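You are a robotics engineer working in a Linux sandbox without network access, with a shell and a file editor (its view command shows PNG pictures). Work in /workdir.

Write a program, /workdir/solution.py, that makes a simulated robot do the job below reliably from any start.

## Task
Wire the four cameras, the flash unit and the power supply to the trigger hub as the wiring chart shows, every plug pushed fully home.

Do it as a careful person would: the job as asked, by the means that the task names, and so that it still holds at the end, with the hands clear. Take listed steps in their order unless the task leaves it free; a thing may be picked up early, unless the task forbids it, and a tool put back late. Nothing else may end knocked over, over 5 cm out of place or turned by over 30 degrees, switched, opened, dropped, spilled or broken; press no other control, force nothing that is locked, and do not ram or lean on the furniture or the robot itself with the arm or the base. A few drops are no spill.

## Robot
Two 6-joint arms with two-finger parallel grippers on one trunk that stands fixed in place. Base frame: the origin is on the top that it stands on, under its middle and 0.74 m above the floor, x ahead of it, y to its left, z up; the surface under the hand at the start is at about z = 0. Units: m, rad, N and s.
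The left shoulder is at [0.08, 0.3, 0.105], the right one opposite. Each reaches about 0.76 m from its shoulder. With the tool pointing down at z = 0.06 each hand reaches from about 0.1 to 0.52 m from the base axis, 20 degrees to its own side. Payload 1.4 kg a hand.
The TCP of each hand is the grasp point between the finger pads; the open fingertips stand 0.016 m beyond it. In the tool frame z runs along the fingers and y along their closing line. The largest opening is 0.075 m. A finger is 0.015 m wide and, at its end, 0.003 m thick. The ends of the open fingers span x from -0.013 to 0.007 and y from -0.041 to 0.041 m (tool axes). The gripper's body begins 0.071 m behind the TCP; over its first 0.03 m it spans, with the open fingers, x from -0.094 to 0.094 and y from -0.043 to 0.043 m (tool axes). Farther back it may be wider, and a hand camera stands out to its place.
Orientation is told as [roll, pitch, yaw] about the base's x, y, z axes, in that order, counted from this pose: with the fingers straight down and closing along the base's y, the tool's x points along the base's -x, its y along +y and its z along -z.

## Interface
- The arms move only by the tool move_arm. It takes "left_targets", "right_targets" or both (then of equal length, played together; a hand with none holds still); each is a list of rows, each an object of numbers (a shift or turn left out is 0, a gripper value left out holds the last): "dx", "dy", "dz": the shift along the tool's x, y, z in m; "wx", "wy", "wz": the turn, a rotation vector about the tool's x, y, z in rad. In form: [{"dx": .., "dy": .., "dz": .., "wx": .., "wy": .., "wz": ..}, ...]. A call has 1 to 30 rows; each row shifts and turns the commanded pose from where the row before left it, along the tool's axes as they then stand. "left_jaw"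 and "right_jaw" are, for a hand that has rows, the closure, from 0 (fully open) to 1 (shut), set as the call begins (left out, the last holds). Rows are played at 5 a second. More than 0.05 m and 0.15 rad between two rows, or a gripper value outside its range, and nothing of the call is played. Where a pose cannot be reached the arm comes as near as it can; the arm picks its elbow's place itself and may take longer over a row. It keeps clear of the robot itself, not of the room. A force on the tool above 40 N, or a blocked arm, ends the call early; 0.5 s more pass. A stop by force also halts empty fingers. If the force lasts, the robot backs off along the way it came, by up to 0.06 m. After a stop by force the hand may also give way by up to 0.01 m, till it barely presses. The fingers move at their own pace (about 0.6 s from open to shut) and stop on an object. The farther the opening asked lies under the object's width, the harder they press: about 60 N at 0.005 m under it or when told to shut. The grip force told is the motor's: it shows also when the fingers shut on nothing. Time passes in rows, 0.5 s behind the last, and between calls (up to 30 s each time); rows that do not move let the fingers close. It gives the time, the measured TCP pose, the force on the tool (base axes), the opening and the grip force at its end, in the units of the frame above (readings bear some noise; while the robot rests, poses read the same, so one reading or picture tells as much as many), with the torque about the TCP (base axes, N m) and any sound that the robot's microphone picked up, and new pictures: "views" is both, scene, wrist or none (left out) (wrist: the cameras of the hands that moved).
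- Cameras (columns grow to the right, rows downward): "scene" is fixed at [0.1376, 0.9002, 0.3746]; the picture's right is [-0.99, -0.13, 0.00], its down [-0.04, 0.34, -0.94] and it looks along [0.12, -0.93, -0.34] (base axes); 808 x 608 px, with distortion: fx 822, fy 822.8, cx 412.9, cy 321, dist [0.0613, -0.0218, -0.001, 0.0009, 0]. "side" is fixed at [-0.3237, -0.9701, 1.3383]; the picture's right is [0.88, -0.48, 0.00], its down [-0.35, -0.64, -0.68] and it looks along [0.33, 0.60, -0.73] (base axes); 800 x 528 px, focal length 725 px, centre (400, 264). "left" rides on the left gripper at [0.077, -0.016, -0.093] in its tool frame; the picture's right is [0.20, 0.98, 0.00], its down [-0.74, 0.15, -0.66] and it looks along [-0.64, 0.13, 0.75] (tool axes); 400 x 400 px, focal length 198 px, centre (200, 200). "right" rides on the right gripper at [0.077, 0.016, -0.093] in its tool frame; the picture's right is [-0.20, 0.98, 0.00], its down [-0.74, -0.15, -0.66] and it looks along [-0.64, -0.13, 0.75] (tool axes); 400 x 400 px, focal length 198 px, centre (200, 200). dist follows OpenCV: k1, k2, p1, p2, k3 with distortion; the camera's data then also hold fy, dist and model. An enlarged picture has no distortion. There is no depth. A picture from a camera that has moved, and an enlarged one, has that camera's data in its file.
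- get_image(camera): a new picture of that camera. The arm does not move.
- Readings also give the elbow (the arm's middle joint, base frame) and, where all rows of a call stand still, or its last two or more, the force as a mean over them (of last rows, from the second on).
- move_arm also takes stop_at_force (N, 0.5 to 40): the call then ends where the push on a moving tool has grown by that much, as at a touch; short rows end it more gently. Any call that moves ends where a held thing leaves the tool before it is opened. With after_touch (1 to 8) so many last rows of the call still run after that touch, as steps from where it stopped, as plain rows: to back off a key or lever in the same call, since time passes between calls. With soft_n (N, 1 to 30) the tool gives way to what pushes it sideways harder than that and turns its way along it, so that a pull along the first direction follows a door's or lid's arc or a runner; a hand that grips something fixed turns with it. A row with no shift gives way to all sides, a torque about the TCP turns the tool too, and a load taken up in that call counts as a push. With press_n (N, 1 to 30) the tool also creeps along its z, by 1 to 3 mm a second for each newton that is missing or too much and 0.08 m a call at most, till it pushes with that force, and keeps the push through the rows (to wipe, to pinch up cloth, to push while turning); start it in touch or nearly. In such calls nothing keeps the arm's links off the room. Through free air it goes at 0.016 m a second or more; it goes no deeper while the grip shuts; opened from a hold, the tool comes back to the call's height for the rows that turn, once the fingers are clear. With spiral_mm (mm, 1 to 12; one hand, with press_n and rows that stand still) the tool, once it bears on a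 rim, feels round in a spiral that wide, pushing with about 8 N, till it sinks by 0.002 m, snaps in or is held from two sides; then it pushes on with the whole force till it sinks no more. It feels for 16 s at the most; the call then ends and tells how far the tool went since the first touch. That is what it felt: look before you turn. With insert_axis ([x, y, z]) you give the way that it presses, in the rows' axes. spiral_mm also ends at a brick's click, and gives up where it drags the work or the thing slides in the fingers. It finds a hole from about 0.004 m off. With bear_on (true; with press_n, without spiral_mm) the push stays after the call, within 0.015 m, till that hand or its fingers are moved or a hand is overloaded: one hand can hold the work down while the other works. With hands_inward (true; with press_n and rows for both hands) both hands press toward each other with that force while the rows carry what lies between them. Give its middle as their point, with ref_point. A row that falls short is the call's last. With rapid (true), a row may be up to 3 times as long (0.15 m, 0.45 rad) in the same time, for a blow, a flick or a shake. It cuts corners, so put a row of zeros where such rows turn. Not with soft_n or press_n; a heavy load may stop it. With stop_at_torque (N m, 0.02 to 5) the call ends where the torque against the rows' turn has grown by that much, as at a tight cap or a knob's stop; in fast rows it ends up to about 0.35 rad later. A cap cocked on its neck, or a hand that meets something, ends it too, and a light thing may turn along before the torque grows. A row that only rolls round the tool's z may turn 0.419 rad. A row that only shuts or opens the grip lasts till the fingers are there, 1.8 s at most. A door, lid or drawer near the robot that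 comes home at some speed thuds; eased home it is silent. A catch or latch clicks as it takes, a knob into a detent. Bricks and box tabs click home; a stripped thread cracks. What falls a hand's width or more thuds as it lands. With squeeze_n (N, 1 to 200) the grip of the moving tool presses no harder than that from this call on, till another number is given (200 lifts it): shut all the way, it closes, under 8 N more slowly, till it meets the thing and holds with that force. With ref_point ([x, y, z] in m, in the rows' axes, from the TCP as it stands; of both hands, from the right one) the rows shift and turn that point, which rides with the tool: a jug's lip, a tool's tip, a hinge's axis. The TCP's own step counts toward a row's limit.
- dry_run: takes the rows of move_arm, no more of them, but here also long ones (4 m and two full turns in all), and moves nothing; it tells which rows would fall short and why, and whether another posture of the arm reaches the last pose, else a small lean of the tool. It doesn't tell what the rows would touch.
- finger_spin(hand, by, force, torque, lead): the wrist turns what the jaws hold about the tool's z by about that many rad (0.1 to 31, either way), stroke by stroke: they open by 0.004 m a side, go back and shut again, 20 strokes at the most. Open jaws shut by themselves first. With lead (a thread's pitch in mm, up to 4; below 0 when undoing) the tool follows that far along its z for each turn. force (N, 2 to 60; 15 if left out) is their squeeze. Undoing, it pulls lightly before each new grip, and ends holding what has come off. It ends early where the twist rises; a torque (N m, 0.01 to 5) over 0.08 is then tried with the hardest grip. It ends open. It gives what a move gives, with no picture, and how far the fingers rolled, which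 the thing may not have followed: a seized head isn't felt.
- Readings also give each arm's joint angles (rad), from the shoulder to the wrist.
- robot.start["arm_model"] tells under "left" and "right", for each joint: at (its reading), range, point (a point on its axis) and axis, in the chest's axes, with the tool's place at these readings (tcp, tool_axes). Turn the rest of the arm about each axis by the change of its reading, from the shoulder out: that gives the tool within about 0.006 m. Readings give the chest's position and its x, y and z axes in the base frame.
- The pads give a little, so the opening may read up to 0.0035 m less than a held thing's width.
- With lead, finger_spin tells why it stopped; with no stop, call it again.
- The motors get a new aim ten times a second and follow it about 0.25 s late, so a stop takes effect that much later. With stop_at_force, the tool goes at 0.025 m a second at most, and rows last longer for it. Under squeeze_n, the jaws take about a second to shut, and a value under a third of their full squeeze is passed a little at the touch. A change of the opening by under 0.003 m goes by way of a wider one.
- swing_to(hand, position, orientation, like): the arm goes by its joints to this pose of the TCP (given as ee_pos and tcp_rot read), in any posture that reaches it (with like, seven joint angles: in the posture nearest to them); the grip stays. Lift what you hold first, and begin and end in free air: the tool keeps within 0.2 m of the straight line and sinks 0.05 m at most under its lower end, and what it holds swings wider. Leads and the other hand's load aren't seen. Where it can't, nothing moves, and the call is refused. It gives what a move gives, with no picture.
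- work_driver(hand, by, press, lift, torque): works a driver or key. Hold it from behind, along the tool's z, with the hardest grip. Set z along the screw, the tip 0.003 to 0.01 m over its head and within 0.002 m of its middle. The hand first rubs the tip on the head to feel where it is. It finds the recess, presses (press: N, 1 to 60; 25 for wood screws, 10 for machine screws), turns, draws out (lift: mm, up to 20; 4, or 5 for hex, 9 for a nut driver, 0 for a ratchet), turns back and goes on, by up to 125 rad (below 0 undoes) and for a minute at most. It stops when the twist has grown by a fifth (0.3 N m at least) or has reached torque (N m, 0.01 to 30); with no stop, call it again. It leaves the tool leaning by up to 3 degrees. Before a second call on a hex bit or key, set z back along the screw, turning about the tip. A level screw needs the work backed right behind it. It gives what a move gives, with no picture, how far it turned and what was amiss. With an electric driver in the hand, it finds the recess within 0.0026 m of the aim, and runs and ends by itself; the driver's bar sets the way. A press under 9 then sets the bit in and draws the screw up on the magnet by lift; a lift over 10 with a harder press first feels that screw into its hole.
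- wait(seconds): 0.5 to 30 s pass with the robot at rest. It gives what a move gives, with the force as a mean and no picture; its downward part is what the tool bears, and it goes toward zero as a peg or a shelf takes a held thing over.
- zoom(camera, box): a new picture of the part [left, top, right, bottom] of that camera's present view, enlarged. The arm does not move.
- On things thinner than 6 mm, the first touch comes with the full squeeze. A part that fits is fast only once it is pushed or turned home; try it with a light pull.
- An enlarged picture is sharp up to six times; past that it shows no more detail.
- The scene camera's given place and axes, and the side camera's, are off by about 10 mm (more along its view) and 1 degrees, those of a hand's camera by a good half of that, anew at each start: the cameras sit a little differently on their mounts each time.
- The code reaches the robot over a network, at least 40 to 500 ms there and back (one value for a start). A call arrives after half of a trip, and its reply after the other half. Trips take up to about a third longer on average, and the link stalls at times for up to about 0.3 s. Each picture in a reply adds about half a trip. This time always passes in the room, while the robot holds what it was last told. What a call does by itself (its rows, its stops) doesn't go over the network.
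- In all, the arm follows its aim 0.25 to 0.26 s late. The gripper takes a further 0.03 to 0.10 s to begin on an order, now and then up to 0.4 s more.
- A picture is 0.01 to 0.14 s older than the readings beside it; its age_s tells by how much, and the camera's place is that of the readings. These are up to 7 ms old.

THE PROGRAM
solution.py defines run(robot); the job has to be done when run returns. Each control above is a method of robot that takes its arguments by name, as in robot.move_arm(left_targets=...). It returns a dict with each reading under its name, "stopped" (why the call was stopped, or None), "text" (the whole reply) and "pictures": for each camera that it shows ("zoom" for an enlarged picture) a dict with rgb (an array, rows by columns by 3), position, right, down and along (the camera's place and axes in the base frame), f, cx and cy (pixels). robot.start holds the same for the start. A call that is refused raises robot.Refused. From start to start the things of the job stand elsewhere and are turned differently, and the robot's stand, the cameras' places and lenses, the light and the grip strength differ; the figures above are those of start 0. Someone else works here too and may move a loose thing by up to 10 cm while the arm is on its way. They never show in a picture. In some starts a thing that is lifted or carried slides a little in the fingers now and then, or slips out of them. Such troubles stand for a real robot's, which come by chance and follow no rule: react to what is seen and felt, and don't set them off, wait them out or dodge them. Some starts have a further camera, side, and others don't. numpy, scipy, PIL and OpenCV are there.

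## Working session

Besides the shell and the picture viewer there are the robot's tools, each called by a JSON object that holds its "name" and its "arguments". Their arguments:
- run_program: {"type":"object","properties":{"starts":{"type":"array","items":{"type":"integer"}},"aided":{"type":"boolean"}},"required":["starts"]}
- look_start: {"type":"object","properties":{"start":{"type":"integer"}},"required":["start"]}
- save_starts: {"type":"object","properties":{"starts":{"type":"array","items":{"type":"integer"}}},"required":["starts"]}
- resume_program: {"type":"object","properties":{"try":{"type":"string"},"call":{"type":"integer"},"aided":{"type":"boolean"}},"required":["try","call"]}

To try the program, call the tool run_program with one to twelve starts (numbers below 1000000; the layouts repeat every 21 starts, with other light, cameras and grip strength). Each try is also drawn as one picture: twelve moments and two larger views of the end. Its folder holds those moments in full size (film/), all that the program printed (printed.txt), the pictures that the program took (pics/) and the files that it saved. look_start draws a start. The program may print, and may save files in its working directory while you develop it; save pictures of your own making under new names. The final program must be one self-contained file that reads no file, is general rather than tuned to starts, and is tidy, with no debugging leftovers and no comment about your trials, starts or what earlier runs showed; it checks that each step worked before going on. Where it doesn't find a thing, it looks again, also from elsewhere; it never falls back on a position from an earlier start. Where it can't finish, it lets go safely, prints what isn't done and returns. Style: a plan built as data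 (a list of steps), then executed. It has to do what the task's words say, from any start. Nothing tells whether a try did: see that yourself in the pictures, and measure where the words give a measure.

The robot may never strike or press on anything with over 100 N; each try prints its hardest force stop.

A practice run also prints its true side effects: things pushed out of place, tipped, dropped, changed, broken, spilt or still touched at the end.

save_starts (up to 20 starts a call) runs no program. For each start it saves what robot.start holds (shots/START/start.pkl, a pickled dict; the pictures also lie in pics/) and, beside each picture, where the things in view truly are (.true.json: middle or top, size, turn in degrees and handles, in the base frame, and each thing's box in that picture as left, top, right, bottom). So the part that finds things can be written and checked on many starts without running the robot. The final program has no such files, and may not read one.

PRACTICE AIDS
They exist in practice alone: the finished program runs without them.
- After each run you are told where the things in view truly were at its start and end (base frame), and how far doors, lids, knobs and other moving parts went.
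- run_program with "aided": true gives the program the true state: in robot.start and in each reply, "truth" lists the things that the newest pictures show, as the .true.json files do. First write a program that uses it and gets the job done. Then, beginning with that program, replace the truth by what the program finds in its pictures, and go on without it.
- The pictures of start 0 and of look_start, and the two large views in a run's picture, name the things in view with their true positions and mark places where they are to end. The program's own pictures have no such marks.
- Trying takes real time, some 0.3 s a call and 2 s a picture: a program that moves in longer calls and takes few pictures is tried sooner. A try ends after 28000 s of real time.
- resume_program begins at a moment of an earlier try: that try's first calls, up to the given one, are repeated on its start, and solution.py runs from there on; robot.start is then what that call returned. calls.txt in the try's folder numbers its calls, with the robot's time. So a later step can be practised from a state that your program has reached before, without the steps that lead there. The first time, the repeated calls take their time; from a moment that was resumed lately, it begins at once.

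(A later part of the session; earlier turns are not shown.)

```bash
cd /workdir && cat src/a_geometry.py src/b_hand.py
```

```text
"""Wire the cameras, the flash unit and the power supply to the trigger hub.

The hands' cameras are first calibrated against what they see. From then on all poses are given
in the row's frame: x into the devices' front faces, y to the left from the hub's middle, z up
from the table.
"""
import contextlib
import itertools
from dataclasses import dataclass

import cv2
import numpy as np
from numpy.lib.stride_tricks import sliding_window_view
from scipy import ndimage
from scipy.optimize import linear_sum_assignment
from scipy.spatial.transform import Rotation

MM = 0.001
AHEAD, LEFT, UP = np.eye(3)
FINGERS_DOWN = np.diag([-1.0, 1.0, -1.0])


class Trouble(Exception):
    """A step did not go as planned."""


# ---------------------------------------------------------------- geometry

def turn(vector):
    return cv2.Rodrigues(np.asarray(vector, float).reshape(3, 1))[0]


def turn_vector(matrix):
    return Rotation.from_matrix(matrix[:3, :3]).as_rotvec()


def frame(position=(0, 0, 0), rotation=np.eye(3)):
    pose = np.eye(4)
    pose[:3, :3], pose[:3, 3] = rotation, position
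    return pose


def nudge(step):
    """The frame of a shift and a rotation vector, given as six numbers."""
    return frame(step[:3], turn(step[3:]))


def inverse(pose):
    return frame(-pose[:3, :3].T @ pose[:3, 3], pose[:3, :3].T)


def apply(pose, points):
    return np.asarray(points) @ pose[:3, :3].T + pose[:3, 3]


def shifted(pose, shift):
    return frame(pose[:3, 3] + shift, pose[:3, :3])


def difference(goal, pose):
    """Shift and rotation vector that take pose to goal."""
    return np.r_[goal[:3, 3] - pose[:3, 3], turn_vector(goal[:3, :3] @ pose[:3, :3].T)]


def tool_pose(position, roll_pitch_yaw):
    return frame(position, Rotation.from_euler("xyz", roll_pitch_yaw).as_matrix() @ FINGERS_DOWN)


def picture_pose(picture):
    axes = np.array([picture["right"], picture["down"], picture["along"]]).T
    return frame(picture["position"], Rotation.from_matrix(axes).as_matrix())


def unit(vectors):
    return vectors / np.maximum(np.linalg.norm(vectors, axis=-1, keepdims=True), 1e-12)


def wrap(angle):
    return (angle + np.pi) % (2 * np.pi) - np.pi


def heading(pose):
    return np.arctan2(pose[1, 0], pose[0, 0])


def level(pose):
    return frame(pose[:3, 3], turn(heading(pose) * UP))


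def grid(origin, down, across):
    """Points origin + d + a, with a row for each d in down and a column for each a in across."""
    return origin + np.asarray(down)[:, None] + np.asarray(across)[None]


def peak(values):
    return np.unravel_index(np.argmax(values), values.shape)


# ---------------------------------------------------------------- an arm's model

SAG = np.array([0.0, 3.3, 0.9, 6.7, 10.9, 7.6]) * 1e-3  # rad a link yields for each N m
HAND_WEIGHT, HAND_CENTRE = 10.0, np.array([0.01, 0.0, -0.12])


class Chain:
    """An arm's joints, and what calibration has found out about them and the hand's camera."""

    def __init__(self, start, name):
        model = start["arm_model"][name]
        chest = frame(start["chest position"], np.array(start["chest axes"]).T)
        self.moving = [i for i, (low, high) in enumerate(model["range"]) if high > low]
        self.home = np.array(model["at"])[self.moving]
        self.limits = np.array(model["range"])[self.moving]
        self.points = apply(chest, np.array(model["point"])[self.moving])
        self.axes = unit(np.array(model["axis"])[self.moving] @ chest[:3, :3].T)
        self.twists = np.zeros((6, 4, 4))
        self.twists[:, :3, :3] = np.cross(np.eye(3), self.axes[:, None])
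        self.twists[:, :3, 3] = np.cross(self.points, self.axes)
        tool_axes = Rotation.from_matrix(np.array(model["tool_axes"]).T).as_matrix()
        self.tool = chest @ frame(model["tcp"], tool_axes)
        self.lens = (inverse(tool_pose(start[name + "_ee_pos"], start[name + "_tcp_rot"]))
                     @ picture_pose(start["pictures"][name]))
        self.world = np.eye(4)
        self.errors = np.zeros(15)  # joint offsets, the camera's shift and turn, the arm's shift

    @property
    def mount(self):
        """The camera's frame in the tool's."""
        return self.lens @ nudge(self.errors[6:12])

    @property
    def base(self):
        return self.world @ frame(self.errors[12:])

    def forward(self, angles):
        """The tool's pose as the robot would read it, and its Jacobian; also for many postures."""
        turned = (angles - self.home)[..., None, None]
        steps = (np.eye(4) + np.sin(turned) * self.twists
                 + (1 - np.cos(turned)) * (self.twists @ self.twists))
        for joint in range(1, 6):
            steps[..., joint, :, :] = steps[..., joint - 1, :, :] @ steps[..., joint, :, :]
        pose = steps[..., 5, :, :] @ self.tool
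        axes = (steps[..., :3, :3] @ self.axes[..., None])[..., 0]
        points = (steps[..., :3, :3] @ self.points[..., None])[..., 0] + steps[..., :3, 3]
        columns = np.concatenate([np.cross(axes, pose[..., None, :3, 3] - points), axes], axis=-1)
        return pose, np.swapaxes(columns, -1, -2)

    def solve(self, goal, angles):
        """Joint angles for a pose as it would be read, starting from the given ones."""
        for _ in range(30):
            pose, jacobian = self.forward(angles)
            error = difference(goal, pose)
            if np.abs(error).max() < 1e-6:
                break
            step = np.linalg.solve(jacobian.T @ jacobian + 1e-6 * np.eye(6), jacobian.T @ error)
            angles = angles + step * min(1.0, 0.3 / np.abs(step).max())
        return angles

    def margin(self, angles):
        """How far the nearest joint is from an end of its range."""
        return min((angles - self.limits[:, 0]).min(), (self.limits[:, 1] - angles).min())

    def torques(self, angles, force, point):
        """The joint torques of a force that acts at a point of the tool."""
        pose, jacobian = self.forward(angles)
        moment = np.cross(pose[..., :3, :3] @ point, force)
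        wrench = np.concatenate(np.broadcast_arrays(force, moment), axis=-1)
        return np.sum(jacobian * wrench[..., None], axis=-2)

    def bend(self, angles):
        """By how much the links stand off the joints' readings."""
        return self.errors[:6] + SAG * self.torques(angles, -HAND_WEIGHT * UP, HAND_CENTRE)

    def true_pose(self, angles):
        return self.base @ self.forward(angles + self.bend(angles))[0]

    def true_angles(self, goal, angles):
        """The joint readings, near the given ones, at which the tool truly stands at goal."""
        links = self.solve(inverse(self.base) @ goal, angles + self.errors[:6])
        return links - self.bend(links - self.bend(links))


class View:
    """A picture of a hand's camera, with the arm's state when it was taken."""

    def __init__(self, picture, chain, angles):
        self.rgb = np.ascontiguousarray(picture["rgb"])
        self.focal = picture["f"]
        self.centre = np.array([picture["cx"], picture["cy"]]) - 0.5
        self.chain, self.angles = chain, angles
        self.free = np.ones(self.rgb.shape[:2], np.float32)  # 0 where the gripper is in the way
        self.locate()

    def locate(self):
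        self.tool = self.chain.true_pose(self.angles)
        self.pose = self.tool @ self.chain.mount
        self.eye = self.pose[:3, 3]

    def pixels(self, local):
        """Where points given in the camera's axes show."""
        return local[..., :2] / np.maximum(local[..., 2:], 1e-3) * self.focal + self.centre

    def project(self, points):
        return self.pixels(apply(inverse(self.pose), points))

    def directions(self, pixels):
        """Unit rays through pixels, in the camera's axes."""
        flat = (np.asarray(pixels, float) - self.centre) / self.focal
        return unit(np.concatenate([flat, np.ones_like(flat[..., :1])], axis=-1))

    def unwarp(self, points):
        """The colours at a grid of points in space, and where they can be seen."""
        pixels = self.project(points).astype(np.float32)
        return (cv2.remap(self.rgb, pixels, None, cv2.INTER_LINEAR).astype(np.float32),
                cv2.remap(self.free, pixels, None, cv2.INTER_LINEAR) > 0.99)


# ---------------------------------------------------------------- moving a hand

ROW_KEYS = ("dx", "dy", "dz", "wx", "wy", "wz")
FULL_OPENING = 0.075
JOINT_STIFFNESS = np.array([80.0, 80.0, 80.0, 10.0, 10.0, 10.0])  # N m / rad
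SHIVERS = np.array(list(itertools.product((1, -1), repeat=6))) * (0.013, 0.027, 0.025, 0.025, 0.023, 0.014)
FADING = np.linspace(1, 0.25, 12)
FOLDED = np.array([0, 0, 0.025, 0, 0, 0])  # brings the hand nearer to its shoulder
SNAG = 6.5 * MM  # more than a free arm misses its aim by


class Hand:
    """One arm, commanded in true poses."""

    def __init__(self, robot, name):
        self.robot, self.name = robot, name
        self.side = 1 if name == "left" else -1
        self.chain = Chain(robot.start, name)
        self.read(robot.start)
        self.aim = self.angles
        self.last_high = self.angles  # the last posture well above the table
        self.snapped = False

    def read(self, reply):
        reading = tool_pose(reply[self.name + "_ee_pos"], reply[self.name + "_tcp_rot"])
        rough = np.array(reply[self.name + "_joint angles"])[self.chain.moving]
        self.angles = self.chain.solve(reading, rough)
        self.force = np.array(reply[self.name + "_wrist_force"])
        self.opening = reply[self.name + "_grip_width"]

    @property
    def pose(self):
        return self.chain.true_pose(self.angles)

    def angles_at(self, goal):
        return self.chain.true_angles(goal, self.angles)

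    def route(self, goals, step=0.035, angles=None):
        """Joint angles along straight lines through the goals, or None if they are out of reach."""
        angles = self.aim if angles is None else angles
        here, way = self.chain.true_pose(angles), []
        least = min(0.03, self.chain.margin(angles) - 0.005)
        for goal in goals:
            change = difference(goal, here)
            count = int(max(np.linalg.norm(change[:3]) / step, np.linalg.norm(change[3:]) / 0.12)) + 1
            for part in np.arange(1, count + 1) / count:
                pose = frame(here[:3, 3] + part * change[:3], turn(part * change[3:]) @ here[:3, :3])
                angles = self.chain.true_angles(pose, angles)
                missed = np.abs(difference(pose, self.chain.true_pose(angles))).max() > 3e-4
                if missed or self.chain.margin(angles) < least:
                    return None
                way.append(angles)
            here = goal
        return way

    def rows(self, way):
        poses = self.chain.forward(np.array([self.aim, *way]))[0]
        steps = [inverse(a) @ b for a, b in zip(poses, poses[1:])]
        return [dict(zip(ROW_KEYS, map(float, [*step[:3, 3], *turn_vector(step)]))) for step in steps]

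    def can_reach(self, goals):
        """Whether the hand can go through the goals with a little room left to the robot's body."""
        way = self.route(goals, step=0.06)
        if way is None:
            return False
        way = np.array(way[::-(len(way) // 30 + 1)][::-1]) + FOLDED
        reply = self.robot.dry_run(**{self.name + "_targets": self.rows(way)})
        return "fall short" not in reply["text"]

    def play(self, way, opening=None):
        """Send joint angles as rows."""
        options = {} if opening is None else {self.name + "_jaw": 1 - opening / FULL_OPENING}
        for first in range(0, len(way), 30):
            part = way[first:first + 30]
            try:
                reply = self.robot.move_arm(**{self.name + "_targets": self.rows(part)}, **options)
            except self.robot.Refused as refusal:
                raise Trouble(f"the {self.name} arm refused a move: {refusal}") from refusal
            self.read(reply)
            self.snapped |= "snap" in reply["text"]
            self.aim = part[-1]
            if reply["stopped"] or "out of reach" in reply["text"]:
                self.aim = self.angles
                raise Trouble(f"the {self.name} arm stopped: {reply['stopped'] or 'out of reach'}")
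            high = np.array(part)[self.chain.forward(np.array(part))[0][:, 2, 3] > 0.095]
            self.last_high = high[-1] if len(high) else self.last_high

    def plan(self, goals, step=0.035):
        way = self.route(goals, step)
        if way is None:
            raise Trouble(f"a pose is out of the {self.name} arm's reach")
        return way

    def move(self, *goals, step=0.035, opening=None):
        self.play(self.plan(goals, step), opening)

    def shiver(self, way, point=np.zeros(3), fading=FADING):
        """The way with a shiver of the joints, which frees them from friction and fades at its end.

        The joints swing so that a given point of the tool stays nearly still.
        """
        moves = SHIVERS @ self.chain.torques(way[-1], np.eye(3), point).T
        swing = SHIVERS[np.linalg.norm(moves, axis=1).argmin()]
        centres = list(way[:-1]) + [way[-1]] * len(fading)
        sizes = np.r_[np.full(len(way) - 1, fading[0]), fading]
        return [centre + swing * size * (-1) ** i for i, (centre, size) in enumerate(zip(centres, sizes))] + way[-1:]

    def glide(self, *goals, step=0.035, opening=None):
        """Move through the goals, and end at the last one without friction holding the arm back."""
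        way = self.plan(goals, step)
        self.play(way + self.shiver(way[-1:]), opening)

    def settle(self, *goals, step=0.035, opening=None, laden=False):
        """Glide through free air, and make up in later moves for what the arm misses its aim by.

        A laden arm that misses it by much is held back by the lead.
        """
        for _ in range(3):
            self.glide(*goals, step=step, opening=opening)
            off = np.linalg.norm(self.chain.true_pose(self.aim)[:3, 3] - self.pose[:3, 3])
            if off > 0.003: say('      lag', round(off * 1000, 1), laden, self.force)  #DBG
            if laden and off > SNAG:
                raise Trouble("the lead is caught")
            self.aim = self.aim + np.clip(off / 0.003, 0.35, 0.9) * (self.angles - self.aim)
            if off < SNAG:
                break
            goals = goals[-1:]

    def ramp(self, aim, hold=2):
        count = int(np.abs(aim - self.aim).max() / 0.05) + 1
        self.play(list(np.linspace(self.aim, aim, count + 1)[1:]) + [aim] * hold)

    def grip(self, opening):
        self.play([self.aim] * 7, opening)

    def lean(self, force, point):
        """The change of aim with which the soft joints put a force on a point of the tool."""
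        force = self.chain.base[:3, :3].T @ force
        return self.chain.torques(self.angles + self.chain.errors[:6], force, point) / JOINT_STIFFNESS

    def view(self, box=None):
        """A picture of the hand's camera, or an enlarged part of it."""
        if box is None:
            picture = self.robot.get_image(camera=self.name)["pictures"][self.name]
        else:
            picture = self.robot.zoom(camera=self.name, box=[int(v) for v in box])["pictures"]["zoom"]
        return View(picture, self.chain, self.angles)

    def close_up(self, point, half):
        """An enlarged picture of a point's surroundings."""
        lens = self.robot.start["pictures"][self.name]
        local = apply(inverse(self.pose @ self.chain.mount), point)
        middle = np.round(local[:2] / local[2] * lens["f"] + (lens["cx"], lens["cy"]))
        middle = np.clip(middle, half, len(lens["rgb"]) - half)
        return self.view([*(middle - half), *(middle + half)])
```

```bash
cd /workdir && cat src/c_calib.py src/d_row.py
```

```text
# ---------------------------------------------------------------- calibration

FINGERTIP = np.array([6.5, 2.5, 16.0]) * MM  # midway between the fingers' near corners, in tool axes
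# Sections of a finger: z, its near and far x, and its inner and outer y from the opening's edge.
FINGER = np.array([[16.0, 6.5, -5.4, 0.0, 2.8], [-10.8, 6.3, -30.0, 0.75, 7.6],
                   [-48.0, 6.0, -50.0, 3.0, 23.3], [-71.0, 20.0, -94.0, 3.0, 26.0]]) * MM
ERROR_SPREAD = np.array([0.025, 0.015, 0.015, 0.05, 0.04, 0.06] + [0.006] * 3 + [0.01] * 3 + [0.003] * 3)


def gripper_silhouette(views):
    """What stays dark in all these equally framed views, which is the gripper."""
    brightest = np.max([view.rgb.max(axis=2) for view in views], axis=0)
    level, _ = cv2.threshold(brightest, 0, 255, cv2.THRESH_OTSU)
    labels, _ = ndimage.label(brightest < level)
    return ndimage.binary_fill_holes(np.isin(labels, labels[-1][labels[-1] > 0]))


def mask_gripper(view, model):
    """Mark the gripper in a view, after a full view of the same camera in which it is marked."""
    scale = model.focal / view.focal
    warp = np.c_[scale * np.eye(2), model.centre - scale * view.centre]
    view.free = cv2.warpAffine(model.free, warp, view.free.shape, borderMode=cv2.BORDER_REPLICATE,
                               flags=cv2.INTER_LINEAR | cv2.WARP_INVERSE_MAP)
    return view


def finger_sections(opening):
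    """The corners of each finger's sections, in tool axes."""
    return np.array([[[(x, FINGERTIP[1] + side * (opening / 2 + y), z) for x in (near, far)
                       for y in (inner, outer)] for z, near, far, inner, outer in FINGER]
                     for side in (-1, 1)])


def mask_fingers(view, opening):
    """Mark the fingers in a view, from their shape."""
    covered = np.zeros(view.free.shape, np.uint8)
    for finger in view.pixels(apply(inverse(view.chain.mount), finger_sections(opening))):
        for part in (finger[:2], finger[1:3]):
            cv2.fillConvexPoly(covered, cv2.convexHull(part.reshape(-1, 2).round().astype(np.int32)), 1)
    view.free = view.free * ~ndimage.binary_dilation(covered, iterations=2)
    return view


def fingertip_rays(views):
    """Rays to the two fingertips, in the camera's axes, the one at the tool's -y first."""
    dark = gripper_silhouette(views)
    middle = int(views[0].pixels(inverse(views[0].chain.mount)[:3, 3])[0])
    tips = []
    for columns in (slice(0, middle), slice(middle, None)):
        half = np.zeros_like(dark)
        half[:, columns] = dark[:, columns]
        rows, cols = np.nonzero(half)
        end = rows <= rows.min() + 3
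        tips.append((cols[end].mean(), rows[end].mean() - 2))
    return views[0].directions(tips)


def cross_rays(poses, rays):
    """Where pairs of rays come closest, how far along each that is, and the angle they miss by."""
    origins = poses[:, :, :3, 3]
    rays = (poses[:, :, :3, :3] @ rays[..., None])[..., 0]
    base, normal = origins[:, 1] - origins[:, 0], np.cross(rays[:, 0], rays[:, 1])
    ranges = np.stack([np.sum(np.cross(base, rays[:, 1 - k]) * normal, axis=1) for k in (0, 1)], 1)
    ranges /= np.sum(normal ** 2, axis=1, keepdims=True) + 1e-12
    slope = np.linalg.norm(np.cross(base[:, None], rays), axis=(1, 2))
    points = (origins + ranges[..., None] * rays).mean(axis=1)
    return points, ranges, np.sum(base * normal, axis=1) / (slope + 1e-9)


def features(view):
    """Rays to a view's small features, in the camera's axes, and their descriptions."""
    scale = 2 if view.focal < 300 else 1
    grey = cv2.resize(cv2.cvtColor(view.rgb, cv2.COLOR_RGB2GRAY), None, fx=scale, fy=scale,
                      interpolation=cv2.INTER_CUBIC)
    free = cv2.resize((view.free > 0.99).astype(np.uint8), None, fx=scale, fy=scale)
    points, descriptions = cv2.SIFT_create(900, contrastThreshold=0.02).detectAndCompute(grey, free)
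    small = [i for i, point in enumerate(points) if point.size < 8 * scale]
    pixels = (np.array([points[i].pt for i in small]).reshape(-1, 2) + 0.25) / scale - 0.5
    return view.directions(pixels), unit(descriptions[small]) if small else None


def matched_rays(views):
    """Features seen in two views: the views' numbers and the two rays in camera axes."""
    found, matches = [features(view) for view in views], []
    for a, b in itertools.combinations(range(len(views)), 2):
        (rays_a, looks_a), (rays_b, looks_b) = found[a], found[b]
        if np.linalg.norm(views[a].eye - views[b].eye) < 0.03 or min(len(rays_a), len(rays_b)) < 8:
            continue
        unlike = 1 - looks_a @ looks_b.T
        partner, best = unlike.argmin(axis=1), unlike.min(axis=1)
        unlike[np.arange(len(partner)), partner] = 1
        for i in np.nonzero(best < 0.5 * unlike.min(axis=1))[0]:
            matches.append((a, b, *rays_a[i], *rays_b[partner[i]]))
    matches = np.random.default_rng(0).permutation(np.array(matches).reshape(-1, 8))
    return matches[:, :2].astype(int), matches[:, 2:].reshape(-1, 2, 3)


class Calibration:
    """Fits the arms' errors so that matched rays meet and the fingertips show where they are."""

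    def __init__(self, views, tips):
        self.views, self.tips = views, tips
        self.pairs, self.rays = matched_rays(views)
        if len(self.pairs) < 100:
            raise Trouble("the pictures have too little in common")

    def poses(self):
        poses = np.empty((len(self.views), 4, 4))
        for chain in self.tips:
            own = [i for i, view in enumerate(self.views) if view.chain is chain]
            poses[own] = chain.true_pose(np.array([self.views[i].angles for i in own])) @ chain.mount
        return poses

    def crossings(self):
        return cross_rays(self.poses()[self.pairs], self.rays)

    def points(self):
        """The near features whose rays meet."""
        points, ranges, miss = self.crossings()
        return points[(np.abs(miss) < 0.003) & (ranges.min(axis=1) > 0.05) & (ranges.max(axis=1) < 0.5)]

    def sample(self, width):
        """A few fitting matches for each pair of views, with their weights."""
        _, ranges, miss = self.crossings()
        usable = (ranges.min(axis=1) > 0.05) & (ranges.max(axis=1) < 0.9) & (np.abs(miss) < 4 * width)
        pair = self.pairs @ (len(self.views), 1)
        chosen = np.concatenate([np.nonzero(usable & (pair == p))[0][:8] for p in np.unique(pair)])
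        return self.pairs[chosen], self.rays[chosen], 1 / np.sqrt(width * 0.003) / (1 + (miss[chosen] / width) ** 2)

    def fit(self, widths, guess=(), more=lambda poses, unknowns: []):
        """One round for each tolerated miss; more gives the misfits of further unknowns."""
        count = len(self.tips) * len(ERROR_SPREAD)
        ends = [FINGERTIP + side * (FULL_OPENING + FINGER[0, 4]) / 2 * LEFT for side in (-1, 1)]

        def misfit(unknowns, pairs, rays, weights):
            parts = []
            for chain, errors in zip(self.tips, unknowns[:count].reshape(len(self.tips), -1)):
                chain.errors = errors.copy()
                tips = unit(apply(inverse(chain.mount), ends)) - self.tips[chain]
                parts += [tips.ravel() / 0.001, errors / ERROR_SPREAD]
            poses = self.poses()
            miss = cross_rays(poses[pairs], rays)[2]
            return np.concatenate([miss * weights, *parts, more(poses, unknowns[count:])])

        unknowns = np.concatenate([chain.errors for chain in self.tips] + [guess])
        for width in widths:
            sample = self.sample(width)
            misfits = misfit(unknowns, *sample)
            slopes = [(misfit(unknowns + step, *sample) - misfits) / 1e-6 for step in 1e-6 * np.eye(len(unknowns))]
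            unknowns = unknowns - np.linalg.lstsq(np.transpose(slopes), misfits, rcond=None)[0]
            misfit(unknowns, *sample)
        for view in self.views:
            view.locate()
        return unknowns[count:]


# ---------------------------------------------------------------- the row of devices

@dataclass(frozen=True)
class Kind:
    """The measures of a kind of plug and its socket."""
    name: str
    width: float
    height: float
    rounding: float
    tip: float
    hole: tuple


BODY, RELIEF = 28 * MM, 9 * MM
DATA = Kind("data", 17 * MM, 11 * MM, 2.5 * MM, 9 * MM, (13.0 * MM, 5.5 * MM))
POWER = Kind("power", 12 * MM, 12 * MM, 3 * MM, 9 * MM, (6.3 * MM,))
SYNC = Kind("sync", 12 * MM, 12 * MM, 3 * MM, 14 * MM, (4.3 * MM,))
KINDS = (DATA, POWER, SYNC)


@dataclass(frozen=True)
class Socket:
    name: str
    kind: Kind
    y: float

    @property
    def place(self):
        return self.y * LEFT + SOCKET_HEIGHT * UP


SOCKET_HEIGHT = 0.050
SUPPLY, FLASH = Socket("the supply's OUT", POWER, 0.3), Socket("the flash's SYNC", SYNC, -0.3)
HUB_POWER, HUB_FLASH = Socket("POWER", POWER, 0.1), Socket("FLASH", SYNC, -0.1)
HUB_PORTS = [Socket(f"CAM {i + 1}", DATA, 0.06 - 0.04 * i) for i in range(4)]
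CAMERAS = [Socket(f"camera {i + 1} from the left", DATA, y)
           for i, y in enumerate((0.228, 0.165, -0.165, -0.228))]
SOCKETS = [SUPPLY, FLASH, HUB_POWER, HUB_FLASH, *HUB_PORTS, *CAMERAS]
HUES = {"red": (0, 14), "yellow": (48, 10), "green": (125, 35), "blue": (220, 30)}  # middle, width
CHART_DEPTH = 0.13


def outline_kernels(kind, pitch):
    """The direction in which it gets brighter round a socket's hole, across and down."""
    steps = np.arange(-int(0.009 / pitch), int(0.009 / pitch) + 1) * pitch
    across, down = np.meshgrid(steps, steps)
    if kind is DATA:
        outside = np.maximum(abs(across) - kind.hole[0] / 2, abs(down) - kind.hole[1] / 2)
    else:
        outside = np.hypot(across, down) - kind.hole[0] / 2
    down, across = np.gradient(np.tanh(outside / (0.35 * MM)))
    across *= 2 if kind is DATA else 1
    total = np.hypot(across, down).sum()
    return (across / total).astype(np.float32), (down / total).astype(np.float32)


def socket_likeness(view, points, kind, pitch):
    """How like a socket each of a grid of points looks, and how much of its outline shows."""
    colours, seen = view.unwarp(points)
    seen = ndimage.binary_erosion(seen, iterations=3, border_value=1)
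    light = cv2.GaussianBlur(np.log(colours.max(axis=2) + 15), (0, 0), 0.25 * MM / pitch)
    down, across = np.gradient(light, pitch / MM)
    scale = (seen / (np.hypot(across, down) + 0.15)).astype(np.float32)
    kernels = outline_kernels(kind, pitch)
    likeness = sum(cv2.filter2D(slope * scale, -1, kernel)
                   for slope, kernel in zip((across, down), kernels))
    return likeness, cv2.filter2D(seen.astype(np.float32), -1, np.hypot(*kernels))


def front_plane(points):
    """A frame on the upright plane on which most low features lie, its x pointing away."""
    points = points[(points[:, 2] > 0.015) & (points[:, 2] < 0.065) & (points[:, 0] > 0.3)]
    edges, slopes = np.arange(0.3, 0.62, 0.0005), np.arange(-0.3, 0.3, 0.002)
    votes = [np.histogram(points[:, 0] - slope * points[:, 1], edges)[0] for slope in slopes]
    i, j = peak(ndimage.gaussian_filter1d(np.array(votes, float), 2))
    near = np.abs(points[:, 0] - slopes[i] * points[:, 1] - edges[j]) < 0.002
    if near.sum() < 15:
        raise Trouble("the devices' front faces were not found")
    slope, distance = np.polyfit(points[near, 1], points[near, 0], 1)
    return frame(distance * AHEAD, turn(-np.arctan(slope) * UP))


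def row_on_plane(views, plane):
    """The row's frame: where on the plane the pattern of the twelve sockets fits best."""
    pitch = 0.5 * MM
    ys, zs = np.arange(-0.48, 0.48, pitch), np.arange(0.025, 0.07, pitch)
    points = apply(plane, grid(0, np.outer(zs, UP), np.outer(ys, LEFT)))
    best = {kind: ndimage.maximum_filter(
        np.max([socket_likeness(view, points, kind, pitch)[0] for view in views], axis=0), 9)
        for kind in KINDS}
    score = sum(np.roll(best[socket.kind], -round(socket.y / pitch), axis=1) for socket in SOCKETS)
    i, j = peak(ndimage.gaussian_filter(score, 3))
    return plane @ frame(ys[j] * LEFT + (zs[i] - SOCKET_HEIGHT) * UP)


def socket_sightings(views, row):
    """Each clear sight of a socket: the view's number, the socket and the ray in camera axes."""
    pitch, sightings = 0.2 * MM, []
    steps = np.arange(-80, 81) * pitch
    near = np.hypot(*np.meshgrid(steps, steps)) < 0.007
    for (number, view), socket in itertools.product(enumerate(views), SOCKETS):
        sight = socket.place - apply(inverse(row), view.eye)
        if np.linalg.norm(sight) / view.focal > 0.9 * MM or unit(sight)[0] < 0.5:
            continue
        points = apply(row, grid(socket.place, np.outer(steps, UP), np.outer(steps, LEFT)))
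        likeness, shown = socket_likeness(view, points, socket.kind, pitch)
        best = peak(likeness * near)
        if likeness[best] > 0.4 and shown[best] > 0.95:
            sightings.append((number, socket, view.directions(view.project(points[best]))))
    return sightings


def find_row(calibration, close_views):
    """Calibrate, find the row of sockets, and make its frame the one of all poses."""
    calibration.fit(np.geomspace(0.08, 0.002, 24))
    row = row_on_plane(close_views, front_plane(calibration.points()))
    for _ in range(2):
        sightings = socket_sightings(calibration.views, row)
        if len({socket for _, socket, _ in sightings}) < 6:
            raise Trouble("too few sockets were seen")
        numbers, sockets, rays = map(np.array, zip(*sightings))
        places = np.array([socket.place for socket in sockets])

        def moved(change):
            return row @ nudge([*change[:4], 0, change[4]])

        def misfit(poses, change):
            seen = (poses[numbers, :3, :3] @ rays[..., None])[..., 0]
            miss = np.cross(unit(apply(moved(change), places) - poses[numbers, :3, 3]), seen) / 0.0015
            return (miss / (1 + np.sum(miss ** 2, axis=1, keepdims=True) / 9) ** 0.25).ravel()

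        row = moved(calibration.fit([0.002] * 4, np.zeros(5), misfit))
    for chain in calibration.tips:
        chain.world = inverse(row)
    for view in calibration.views:
        view.locate()


def colour_masks(colours):
    """For each of the cameras' colours, where a picture has it."""
    hue, saturation, value = cv2.split(cv2.cvtColor(colours, cv2.COLOR_RGB2HSV))
    strong = (saturation > 0.45) & (value > 50)
    return {name: strong & (np.abs((hue - middle + 180) % 360 - 180) < width)
            for name, (middle, width) in HUES.items()}


def camera_sockets(views):
    """The cameras' sockets, by the colour of the face round each."""
    counts = np.zeros((len(CAMERAS), len(HUES)))
    around = np.linspace(-0.015, 0.015, 15)
    for (i, socket), view in itertools.product(enumerate(CAMERAS), views):
        if unit(socket.place - view.eye)[0] > 0.5:
            colours, seen = view.unwarp(grid(socket.place, np.outer(around, UP), np.outer(around, LEFT)))
            counts[i] += [np.sum(mask & seen) for mask in colour_masks(colours).values()]
    if sorted(counts.argmax(axis=1)) != list(range(len(HUES))):
        raise Trouble("the cameras' colours could not be told apart")
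    return {list(HUES)[best]: socket for best, socket in zip(counts.argmax(axis=1), CAMERAS)}


def chart_order(views):
    """The cameras' colours as the chart lists them against CAM 1 to CAM 4, from the top down."""
    zs, ys = np.arange(0.09, 0.34, 0.002), np.arange(-0.25, 0.25, 0.002)
    points = grid(CHART_DEPTH * AHEAD, np.outer(zs, UP), np.outer(ys, LEFT))
    above = dict.fromkeys(itertools.permutations(HUES, 2), 0)
    for view in views:
        if view.eye[2] < 0.1:
            continue
        colours, seen = view.unwarp(points)
        heights = {name: np.median(np.nonzero(mask & seen)[0])
                   for name, mask in colour_masks(colours).items() if np.sum(mask & seen) > 50}
        for upper, lower in itertools.permutations(heights, 2):
            above[upper, lower] += np.sign(heights[upper] - heights[lower])
    order = max(itertools.permutations(HUES),
                key=lambda order: sum(above[pair] for pair in itertools.combinations(order, 2)))
    if min(above[pair] for pair in zip(order, order[1:])) <= 0:
        raise Trouble("the chart could not be read")
    return order
```

```bash
cd /workdir && cat src/e_table.py src/f_plug.py; cat u79.py
```

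```text
# ---------------------------------------------------------------- the leads on the table

ROW_ENDS = (-0.331, 0.336)  # the y between which the devices stand
CABLE_LENGTH = 0.34


@dataclass(eq=False)
class Plug:
    """A loose plug. Its frame lies in the middle of its body's front, with x along the tip."""
    kind: Kind
    pose: np.ndarray
    score: float = 0.0
    seen: bool = True  # whether pose is where it was last seen, rather than a guess
    failed: tuple = ()  # the grasps that did not get hold of it
    moves: int = 0  # how often it has been laid elsewhere

    @property
    def middle(self):
        return apply(self.pose, -BODY / 2 * AHEAD)

    @property
    def tail(self):
        return apply(self.pose, -(BODY + RELIEF) * AHEAD)


def plug_pose(middle, angle):
    return frame(middle, turn(angle * UP)) @ frame(BODY / 2 * AHEAD)


def ramp_up(values, low, high):
    return np.clip((values - low) / (high - low), 0, 1)


def lead_colours(colours, seen):
    """For each kind, how much each pixel has its lead's colour rather than the table's."""
    red, green, blue = np.moveaxis(np.log(colours + 8), -1, 0)
    warmth, redness = red - blue, red - green
    wood = seen & (warmth > 0.3) & (warmth < 1.4) & (redness > 0.05) & (redness < 0.5)
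    if wood.sum() < 200:
        return {kind: np.zeros_like(red) for kind in KINDS}
    orange = 0.6 * redness + 0.4 * warmth
    clipped = ramp_up(colours[..., 0], 245, 254)  # there is more red than such a pixel tells
    warmth, light = warmth / np.median(warmth[wood]), red - np.median(red[wood])
    return {DATA: ramp_up(warmth, 0.88, 0.5) * ramp_up(light, -0.15, -0.35),
            SYNC: ramp_up(warmth, 0.65, 0.35) * ramp_up(light, -0.35, -0.2),
            POWER: ramp_up(orange - np.median(orange[wood]) + 0.07 * clipped, 0.14, 0.29)}


def behind_devices(points, eye):
    """Whether the devices hide these points of the table from an eye in front of them."""
    part = eye[0] / np.minimum(eye[0] - points[..., 0], -1e-6)
    crossing = eye[1] + part * (points[..., 1] - eye[1])
    low, high = np.minimum(crossing, points[..., 1]), np.maximum(crossing, points[..., 1])
    return (points[..., 0] > -0.001) & (high > ROW_ENDS[0]) & (low < ROW_ENDS[1])


def plug_zones(kind, angle, pitch):
    """Averaging weights for a plug that points this way: its body, its cable and what is round it."""
    steps = np.arange(-int(0.034 / pitch), int(0.034 / pitch) + 1) * pitch
    y, x = np.meshgrid(steps, steps)
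    along = (x * np.cos(angle) + y * np.sin(angle)) / MM
    aside = np.abs(y * np.cos(angle) - x * np.sin(angle)) / MM
    half, tip = kind.width / 2 / MM, kind.tip / MM
    core, flanks, cable, sides, neck, ahead = (zone / zone.sum() for zone in (
        (np.abs(along) < 13) & (aside < 3),
        (np.abs(along) < 13) & (aside > 3) & (aside < half - 0.5),
        (along > -32) & (along < -16) & (aside < 1.8),
        (np.abs(along) < 13) & (aside > half + 2.5) & (aside < half + 6),
        (along > -28) & (along < -18) & (aside > 5.5) & (aside < 9),
        (along > 16 + tip) & (along < 24 + tip) & (aside < 4)))
    return np.array([0.2 * core + 0.8 * flanks, cable, 0.45 * sides + 0.35 * neck + 0.2 * ahead], np.float32)


class TableMap:
    """Where the leads' colours lie on the table, put together from views.

    colour comes from the best view of each place. lying is that part of it on which the
    other views agree, so that it leaves out what hangs in the air.
    """

    def __init__(self, views, low, high, pitch=1.25 * MM, height=0.005):
        self.low, self.pitch = np.array(low), pitch
        xs, ys = (np.arange(a, b, pitch) for a, b in zip(low, high))
        self.points = grid(height * UP, np.outer(xs, AHEAD), np.outer(ys, LEFT))
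        weights, shares = [], []
        for view in views:
            colours, seen = view.unwarp(self.points)
            seen &= ~behind_devices(self.points, view.eye)
            sight = view.eye - self.points
            weights.append(seen * view.focal / 1000 * sight[..., 2] ** 2 / np.sum(sight ** 2, -1) ** 1.5)
            shares.append(lead_colours(colours, seen))
        weights = np.array(weights)
        total, good = np.sum(weights ** 6, axis=0) + 1e-9, weights > 0.3 * weights.max(axis=0)
        self.seen, self.colour, self.lying = total > 1e-5, {}, {}
        for kind in KINDS:
            layers = np.array([share[kind] for share in shares])
            self.colour[kind] = (self.seen * np.sum(weights ** 6 * layers, axis=0) / total).astype(np.float32)
            agreed = np.where(good, ndimage.maximum_filter(layers, (1, 3, 3)), 1).min(axis=0)
            self.lying[kind] = np.minimum(self.colour[kind], agreed).astype(np.float32)

    def at(self, image, points):
        cells = (points[..., :2] - self.low) / self.pitch
        return ndimage.map_coordinates(image, np.moveaxis(cells, -1, 0), order=1)

    def plugs(self, kind, least=0.4, hints=()):
        """Everything that looks like a plug of this kind, the best first.

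        hints are plugs, each with a factor for how much more likely one is to lie just so.
        """
        angles = np.linspace(-np.pi, np.pi, 72, endpoint=False)
        zones = np.array([plug_zones(kind, angle, self.pitch) for angle in angles])
        size = zones.shape[-1]
        filled = ndimage.uniform_filter(self.colour[kind], round(0.006 / self.pitch)) > 0.75

        def means(image, zone):
            windows = sliding_window_view(np.pad(image, size // 2), (size, size))[filled]
            return windows.reshape(-1, size ** 2) @ zones[:, zone].reshape(-1, size ** 2).T

        body = means(0.6 * self.colour[kind] + 0.4 * self.lying[kind], 0)
        around = means(0.3 * self.colour[kind] + 0.7 * self.lying[kind], 2)
        scores = body * (0.7 + 0.3 * means(self.colour[kind], 1) - around)
        scores *= 0.9 + 0.1 * np.cos(angles)  # in doubt, a plug points to the devices
        points, found = self.points[filled], []
        for plug, factor in hints:
            scores[np.ix_(np.linalg.norm(points - plug.middle, axis=1) < 0.015,
                          np.abs(wrap(angles - heading(plug.pose))) < 0.5)] *= factor
        best = scores.max(axis=1)
        while best.max(initial=0) > least:
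            i = best.argmax()
            pose = plug_pose([*points[i, :2], kind.height / 2], angles[scores[i].argmax()])
            found.append(Plug(kind, pose, float(best[i])))
            local = np.abs(apply(inverse(pose), points) + BODY / 2 * AHEAD)
            best[(local[:, 0] < 0.026) & (local[:, 1] < 0.011)] = 0
        return found

    def follow(self, plug, others):
        """Follow a plug's cable. Gives, for each of the other plugs, the cost of reaching it and the way there."""
        step, bends = 0.005, np.array([0, -0.1, 0.1, -0.22, 0.22, -0.38, 0.38])
        cable = ndimage.maximum_filter(cv2.GaussianBlur(self.colour[plug.kind], (0, 0), 0.6), 2)
        cable = np.where(self.seen, np.minimum(cable / 0.7, 1), 0.6)
        trails = (plug.tail[:2] + np.outer([-0.002, 0, 0.002], plug.pose[:2, 1]))[:, None]
        angles, costs = np.full(3, heading(plug.pose) + np.pi), np.zeros(3)
        arrivals = [(np.inf, None)] * len(others)
        for length in np.arange(step, CABLE_LENGTH + 0.05, step):
            angles = (angles[:, None] + bends).ravel()
            places = np.repeat(trails[:, -1], len(bends), 0) + step * np.c_[np.cos(angles), np.sin(angles)]
            costs = (costs[:, None] + 4 * bends ** 2).ravel() + 1 - self.at(cable, places)
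            order = np.argsort(costs)
            cells = np.round(np.c_[places / 0.002, angles / 0.2]).astype(int)[order] @ (1, 1000, 10 ** 6)
            best = order[np.sort(np.unique(cells, return_index=True)[1])[:300]]
            places, angles, costs = places[best], angles[best], costs[best]
            trails = np.concatenate([trails[best // len(bends)], places[:, None]], axis=1)
            for k, other in enumerate(others):
                totals = (costs + np.sum((places - other.tail[:2]) ** 2, axis=1) / 0.005 ** 2
                          + wrap(angles - heading(other.pose)) ** 2 / 0.4 ** 2 + ((length - CABLE_LENGTH) / 0.015) ** 2)
                if totals.min() < arrivals[k][0]:
                    arrivals[k] = totals.min(), trails[totals.argmin()]
        return arrivals


# ---------------------------------------------------------------- a plug seen from close by

def plug_parts(kind):
    """Points whose hulls are a plug's body, strain relief, tip and the start of its cable."""
    def rings(*rings):
        turns = np.linspace(0, 2 * np.pi, 16, endpoint=False)
        return np.array([(x, r * np.cos(a), r * np.sin(a)) for x, r in rings for a in turns])

    rounding, signs = kind.rounding, np.array(list(itertools.product((-1, 1), repeat=3)))
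    ball = rounding * unit(np.array(list(itertools.product((-1.0, 0.0, 1.0), repeat=3))))
    corners = signs * (np.array([BODY, kind.width, kind.height]) / 2 - rounding) - BODY / 2 * AHEAD
    tail = -BODY - RELIEF
    if kind is DATA:
        tip = signs * (kind.tip / 2, 6 * MM, 2.25 * MM) + kind.tip / 2 * AHEAD
    else:
        radius = (kind.hole[0] - 0.8 * MM) / 2
        tip = rings((0, radius), (kind.tip - radius, radius), (kind.tip, radius / 2))
    return ((corners[:, None] + ball).reshape(-1, 3), rings((-BODY, 3.7 * MM), (tail, 2.6 * MM)), tip,
            rings((tail, 2.5 * MM), (tail - 0.02, 6 * MM)))


def plug_outline(view, kind, pose):
    """Points on the outline of a plug's body and relief, with the outward normals in the picture."""
    hulls = []
    for part in plug_parts(kind):
        pixels = view.project(apply(pose, part))
        order = cv2.convexHull(pixels.astype(np.float32), returnPoints=False)[:, 0]
        edges = np.roll(pixels[order], -1, axis=0) - pixels[order]
        hulls.append((part[order], pixels[order], edges, unit(edges)[:, ::-1] * (1, -1)))
    points, normals = [], []
    for (corners, _, edges, outward), covers, count in ((hulls[0], (1, 3), 120), (hulls[1], (0, 3), 40)):
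        ends = np.r_[0, np.cumsum(np.linalg.norm(edges, axis=1))]
        where = np.interp((np.arange(count) + 0.5) / count * ends[-1], ends, np.arange(len(ends)))
        edge = where.astype(int)
        on_edge = corners[edge] + (where - edge)[:, None] * (np.roll(corners, -1, axis=0) - corners)[edge]
        pixels = view.project(apply(pose, on_edge))
        shown = np.all([np.sum((pixels[:, None] - hulls[k][1]) * hulls[k][3], axis=2).max(axis=1) > 1
                        for k in covers], axis=0)
        points.append(on_edge[shown])
        normals.append(outward[edge][shown])
    return np.concatenate(points), np.concatenate(normals)


def fit_plug(views, kind, guess, spread, reach=2.0):
    """Move a plug's outline onto the edges in the views. Gives its pose and how well that fits.

    spread tells how far the guess may be off, along and about the plug's own axes;
    edges draw the outline from about reach mm away.
    """
    images = [cv2.GaussianBlur(np.log(view.rgb.astype(np.float32) + 15), (0, 0), 1.0) for view in views]
    change, offsets = np.zeros(6), np.linspace(-2.5, 2.5, 41)
    for width in np.r_[np.geomspace(reach, 0.25, 14), 0.25, 0.25]:
        pose, rows, targets, weights, fits = guess @ nudge(change), [], [], [], []
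        for view, image in zip(views, images):
            points, normals = plug_outline(view, kind, pose)
            pixels = view.project(apply(pose, points))
            scale = view.focal * MM / np.linalg.norm(pose[:3, 3] - view.eye)
            lines = (pixels[:, None] + normals[:, None] * (offsets * width * scale)[:, None]).astype(np.float32)
            free = cv2.remap(view.free, lines, None, cv2.INTER_LINEAR) > 0.99
            profile = cv2.remap(image, lines, None, cv2.INTER_LINEAR, borderMode=cv2.BORDER_REPLICATE)
            slope = np.linalg.norm(np.gradient(profile, offsets * width, axis=1), axis=2)
            edge = free * slope ** 2 / (slope ** 2 + 0.6 ** 2)
            pull = edge ** 2 * np.exp(-offsets ** 2 / 2)
            moves = [view.project(apply(guess @ nudge(change + 1e-5 * axis), points)) - pixels
                     for axis in np.eye(6)]
            rows.append(np.sum(np.array(moves) * normals, axis=2).T / 1e-5 / scale)
            targets.append(pull @ offsets * width / (pull.sum(axis=1) + 1e-9))
            weights.append(free[:, 20] * pull.max(axis=1) / (pull.max(axis=1) + 0.1) / (0.5 + width) ** 2)
            fits.append(edge[free[:, 20], 16:25].max(axis=1))
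        rows, targets, weights, fits = map(np.concatenate, (rows, targets, weights, fits))
        prior = 1 / np.square(spread)
        change = change + np.linalg.solve(rows.T * weights @ rows + np.diag(prior),
                                          rows.T @ (weights * targets) - prior * change)
    return guess @ nudge(change), float(fits.mean()) if len(fits) > 10 else 0.0


def find_plug(view, plug):
    """The pose of a loose plug in a close view of where it should be, or None."""
    kind, middle = plug.kind, plug.middle[:2]
    found = TableMap([view], middle - 0.055, middle + 0.055, 0.8 * MM, 0.007).plugs(kind, 0.3)
    guesses = [other.pose for other in found if np.linalg.norm(other.middle - plug.middle) < 0.025][:2]
    rolls = [(np.eye(4), 1.0)] + [(frame(0.003 * UP, turn(np.pi / 2 * AHEAD)), 0.8)] * (kind is DATA)
    colour = sum(lead_colours(view.rgb.astype(np.float32), view.free > 0.5).values())
    inside = np.array(list(itertools.product(np.linspace(-0.9, -0.1, 9), *[np.linspace(-0.3, 0.3, 5)] * 2)))
    best, most = None, 0
    scores = []  #DBG
    for guess, (roll, trust) in itertools.product(guesses + [level(plug.pose)], rolls):
        pose, fit = fit_plug([view], kind, guess @ roll, (0.003, 0.003, 0.002, 0.2, 0.08, 0.1), 3.0)
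        pixels = view.project(apply(pose, inside * (BODY, kind.width, kind.height)))
        score = trust * fit * np.mean(ndimage.map_coordinates(colour, pixels.T[::-1], order=1) > 0.3) ** 3
        scores.append(round(float(score), 2))  #DBG
        off = np.linalg.norm(apply(pose, -BODY / 2 * AHEAD) - plug.middle)
        if score > 0.2 and off < 0.025 and score / (1 + (off / 0.015) ** 2) > most:
            best, most = pose, score / (1 + (off / 0.015) ** 2)
    say('   hover', *([] if best is None else [show(inverse(plug.pose) @ best), 'z', round(best[2, 3] * 1000, 1)]), scores); keep('lost' if best is None else 'hover', view, kind, plug.pose if best is None else best)  #DBG
    return best


def cable_evidence(view, plug, kind, points):
    """From -0.5 to 0.5, how much a close view of a plug shows a cable of this kind at a grid of points."""
    evidence = (lead_colours(view.rgb.astype(np.float32), view.free > 0.5)[kind] - 0.5) * view.free
    for part in plug_parts(plug.kind):
        cv2.fillConvexPoly(evidence, cv2.convexHull(view.project(apply(plug.pose, part)).astype(np.int32)), 0)
    return ndimage.map_coordinates(evidence, view.project(points).T[::-1], order=1).T


def cable_on_nose(view, plug, beyond):
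    """Whether a cable runs across the front of a plug, or so far beyond it, and would be lifted with it."""
    aside = np.outer((1, -1), plug.kind.width / 2 + np.linspace(0.004, 0.012, 5)).ravel()
    along = np.arange(-0.024, plug.kind.tip + beyond, 0.001)
    points = apply(level(plug.pose), grid(0.003 * UP, np.outer(aside, LEFT), np.outer(along, AHEAD)))
    clear_of_row = points[..., 0] < -0.018
    return any((cable_evidence(view, plug, kind, points) * clear_of_row).max(axis=1).min() > 0.3 for kind in KINDS)


def cable_as_seen(view, plug, kind, course):
    """The part of a cable's course near a plug, shifted to where a close view of the plug shows it."""
    near = course[np.linalg.norm(course[:, :2] - plug.middle[:2], axis=1) < 0.075]
    steps = np.linspace(-0.02, 0.02, 21)
    shifts = grid(0, np.outer(steps, AHEAD), np.outer(steps, LEFT)).reshape(-1, 3)
    scores = cable_evidence(view, plug, kind, near + shifts[:, None]).sum(axis=1)
    best = np.argmax(scores - np.linalg.norm(shifts, axis=1) / 0.008)
    return near + shifts[best] if scores[best] > -0.5 else near[:0]


from dev import *
import re
NOSE=np.array([[16.0,6.5,-5.4,0,2.8],[-10.8,6.3,-30,0.75,7.6],[-30,6,-55,2,15],[-42,6,-80,3,20],[-49,6,-98,3,23],[-71,20,-94,3,26]])*MM
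def clr(tool,opening,F,boxes):
    S=np.array([[[(x,FINGERTIP[1]+side*(opening/2+y),z) for x in(near,far) for y in(inner,outer)] for z,near,far,inner,outer in F] for side in(-1,1)])
    f=np.linspace(*S[:,:,1::2],9); f=np.linspace(f[:,:,0],f[:,:,1],5); f=np.linspace(f[:,:,:-1],f[:,:,1:],7).reshape(-1,3)
    P=apply(tool,f); return min(np.maximum(l-P,P-h).max(axis=1).min() for l,h in boxes)
B=[((0,ROW_ENDS[0],-1),(0.09,ROW_ENDS[1],0.080)),((0,ROW_ENDS[0],-1),(0.09,-0.266,0.125))]
if not os.path.exists('v/takes.pkl'):
  T=[]
  for d in sorted(os.path.dirname(f) for f in glob.glob('runs/03[2-9]_start*/keep.pkl')):
    K=[e for e in kept(d[5:]) if e[0] in('hover','lost')]; L=open(d+'/dbg.txt').read().split('\n'); k=-1; cur=None
    for l in L:
        if l.startswith('PLACE'): w=l.split(); g=Grasp(float(w[-2]),0.026); cur=None
        if l.startswith('RELAY'):
            m=re.search(r'(left|right) (\S+) (0\.\d+) (\S+)',l); y=float(m[4]); g=Grasp(float(m[2]),float(m[3]),np.pi if y>3 else y); cur=None
        if l.startswith('   hover'): k+=1; cur=dict(run=d[5:],g=(g.pitch,g.back,g.yaw),kind=K[k][2].name,pose=K[k][3],down=[],stop=False,parted=False); T.append(cur)
        if cur is None: continue
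        if l.startswith('   parted'): cur['parted']=True
        if l.startswith('   down'): cur['down'].append([float(x) for x in re.findall(r'-?\d+\.\d*',l)[:3]])
        if l.startswith('TROUBLE') and not cur['down'] and 'stopped' in l: cur['stop']=True
        if l.startswith('   closed'): cur=None
  pickle.dump(T,open('v/takes.pkl','wb'))
T=pickle.load(open('v/takes.pkl','rb')); KK={k.name:k for k in KINDS}; R=[]
for t in T:
    if not t['down'] and not t['stop']: continue
    kind=KK[t['kind']]; tool=level(t['pose'])@Grasp(*t['g']).tool(kind); o=kind.width+FINGER_ROOM
    R.append((clr(tool,o,NOSE,B)*1000,clearance(tool,o,())*1000,t))
R.sort(key=lambda r:r[0]); print(len(R))
for a,b,t in R[:60]: print(f"{a:5.1f} {b:5.1f}",t['run'],t['kind'],t['g'][:2],round(t['g'][2],1),apply(t['pose'],-BODY/2*AHEAD)[:2]*1000,round(np.degrees(heading(t['pose']))),'P'*t['parted'],'STOP'*t['stop'],t['down'][:1],t['down'][-1:] if len(t['down'])>1 else '')
```

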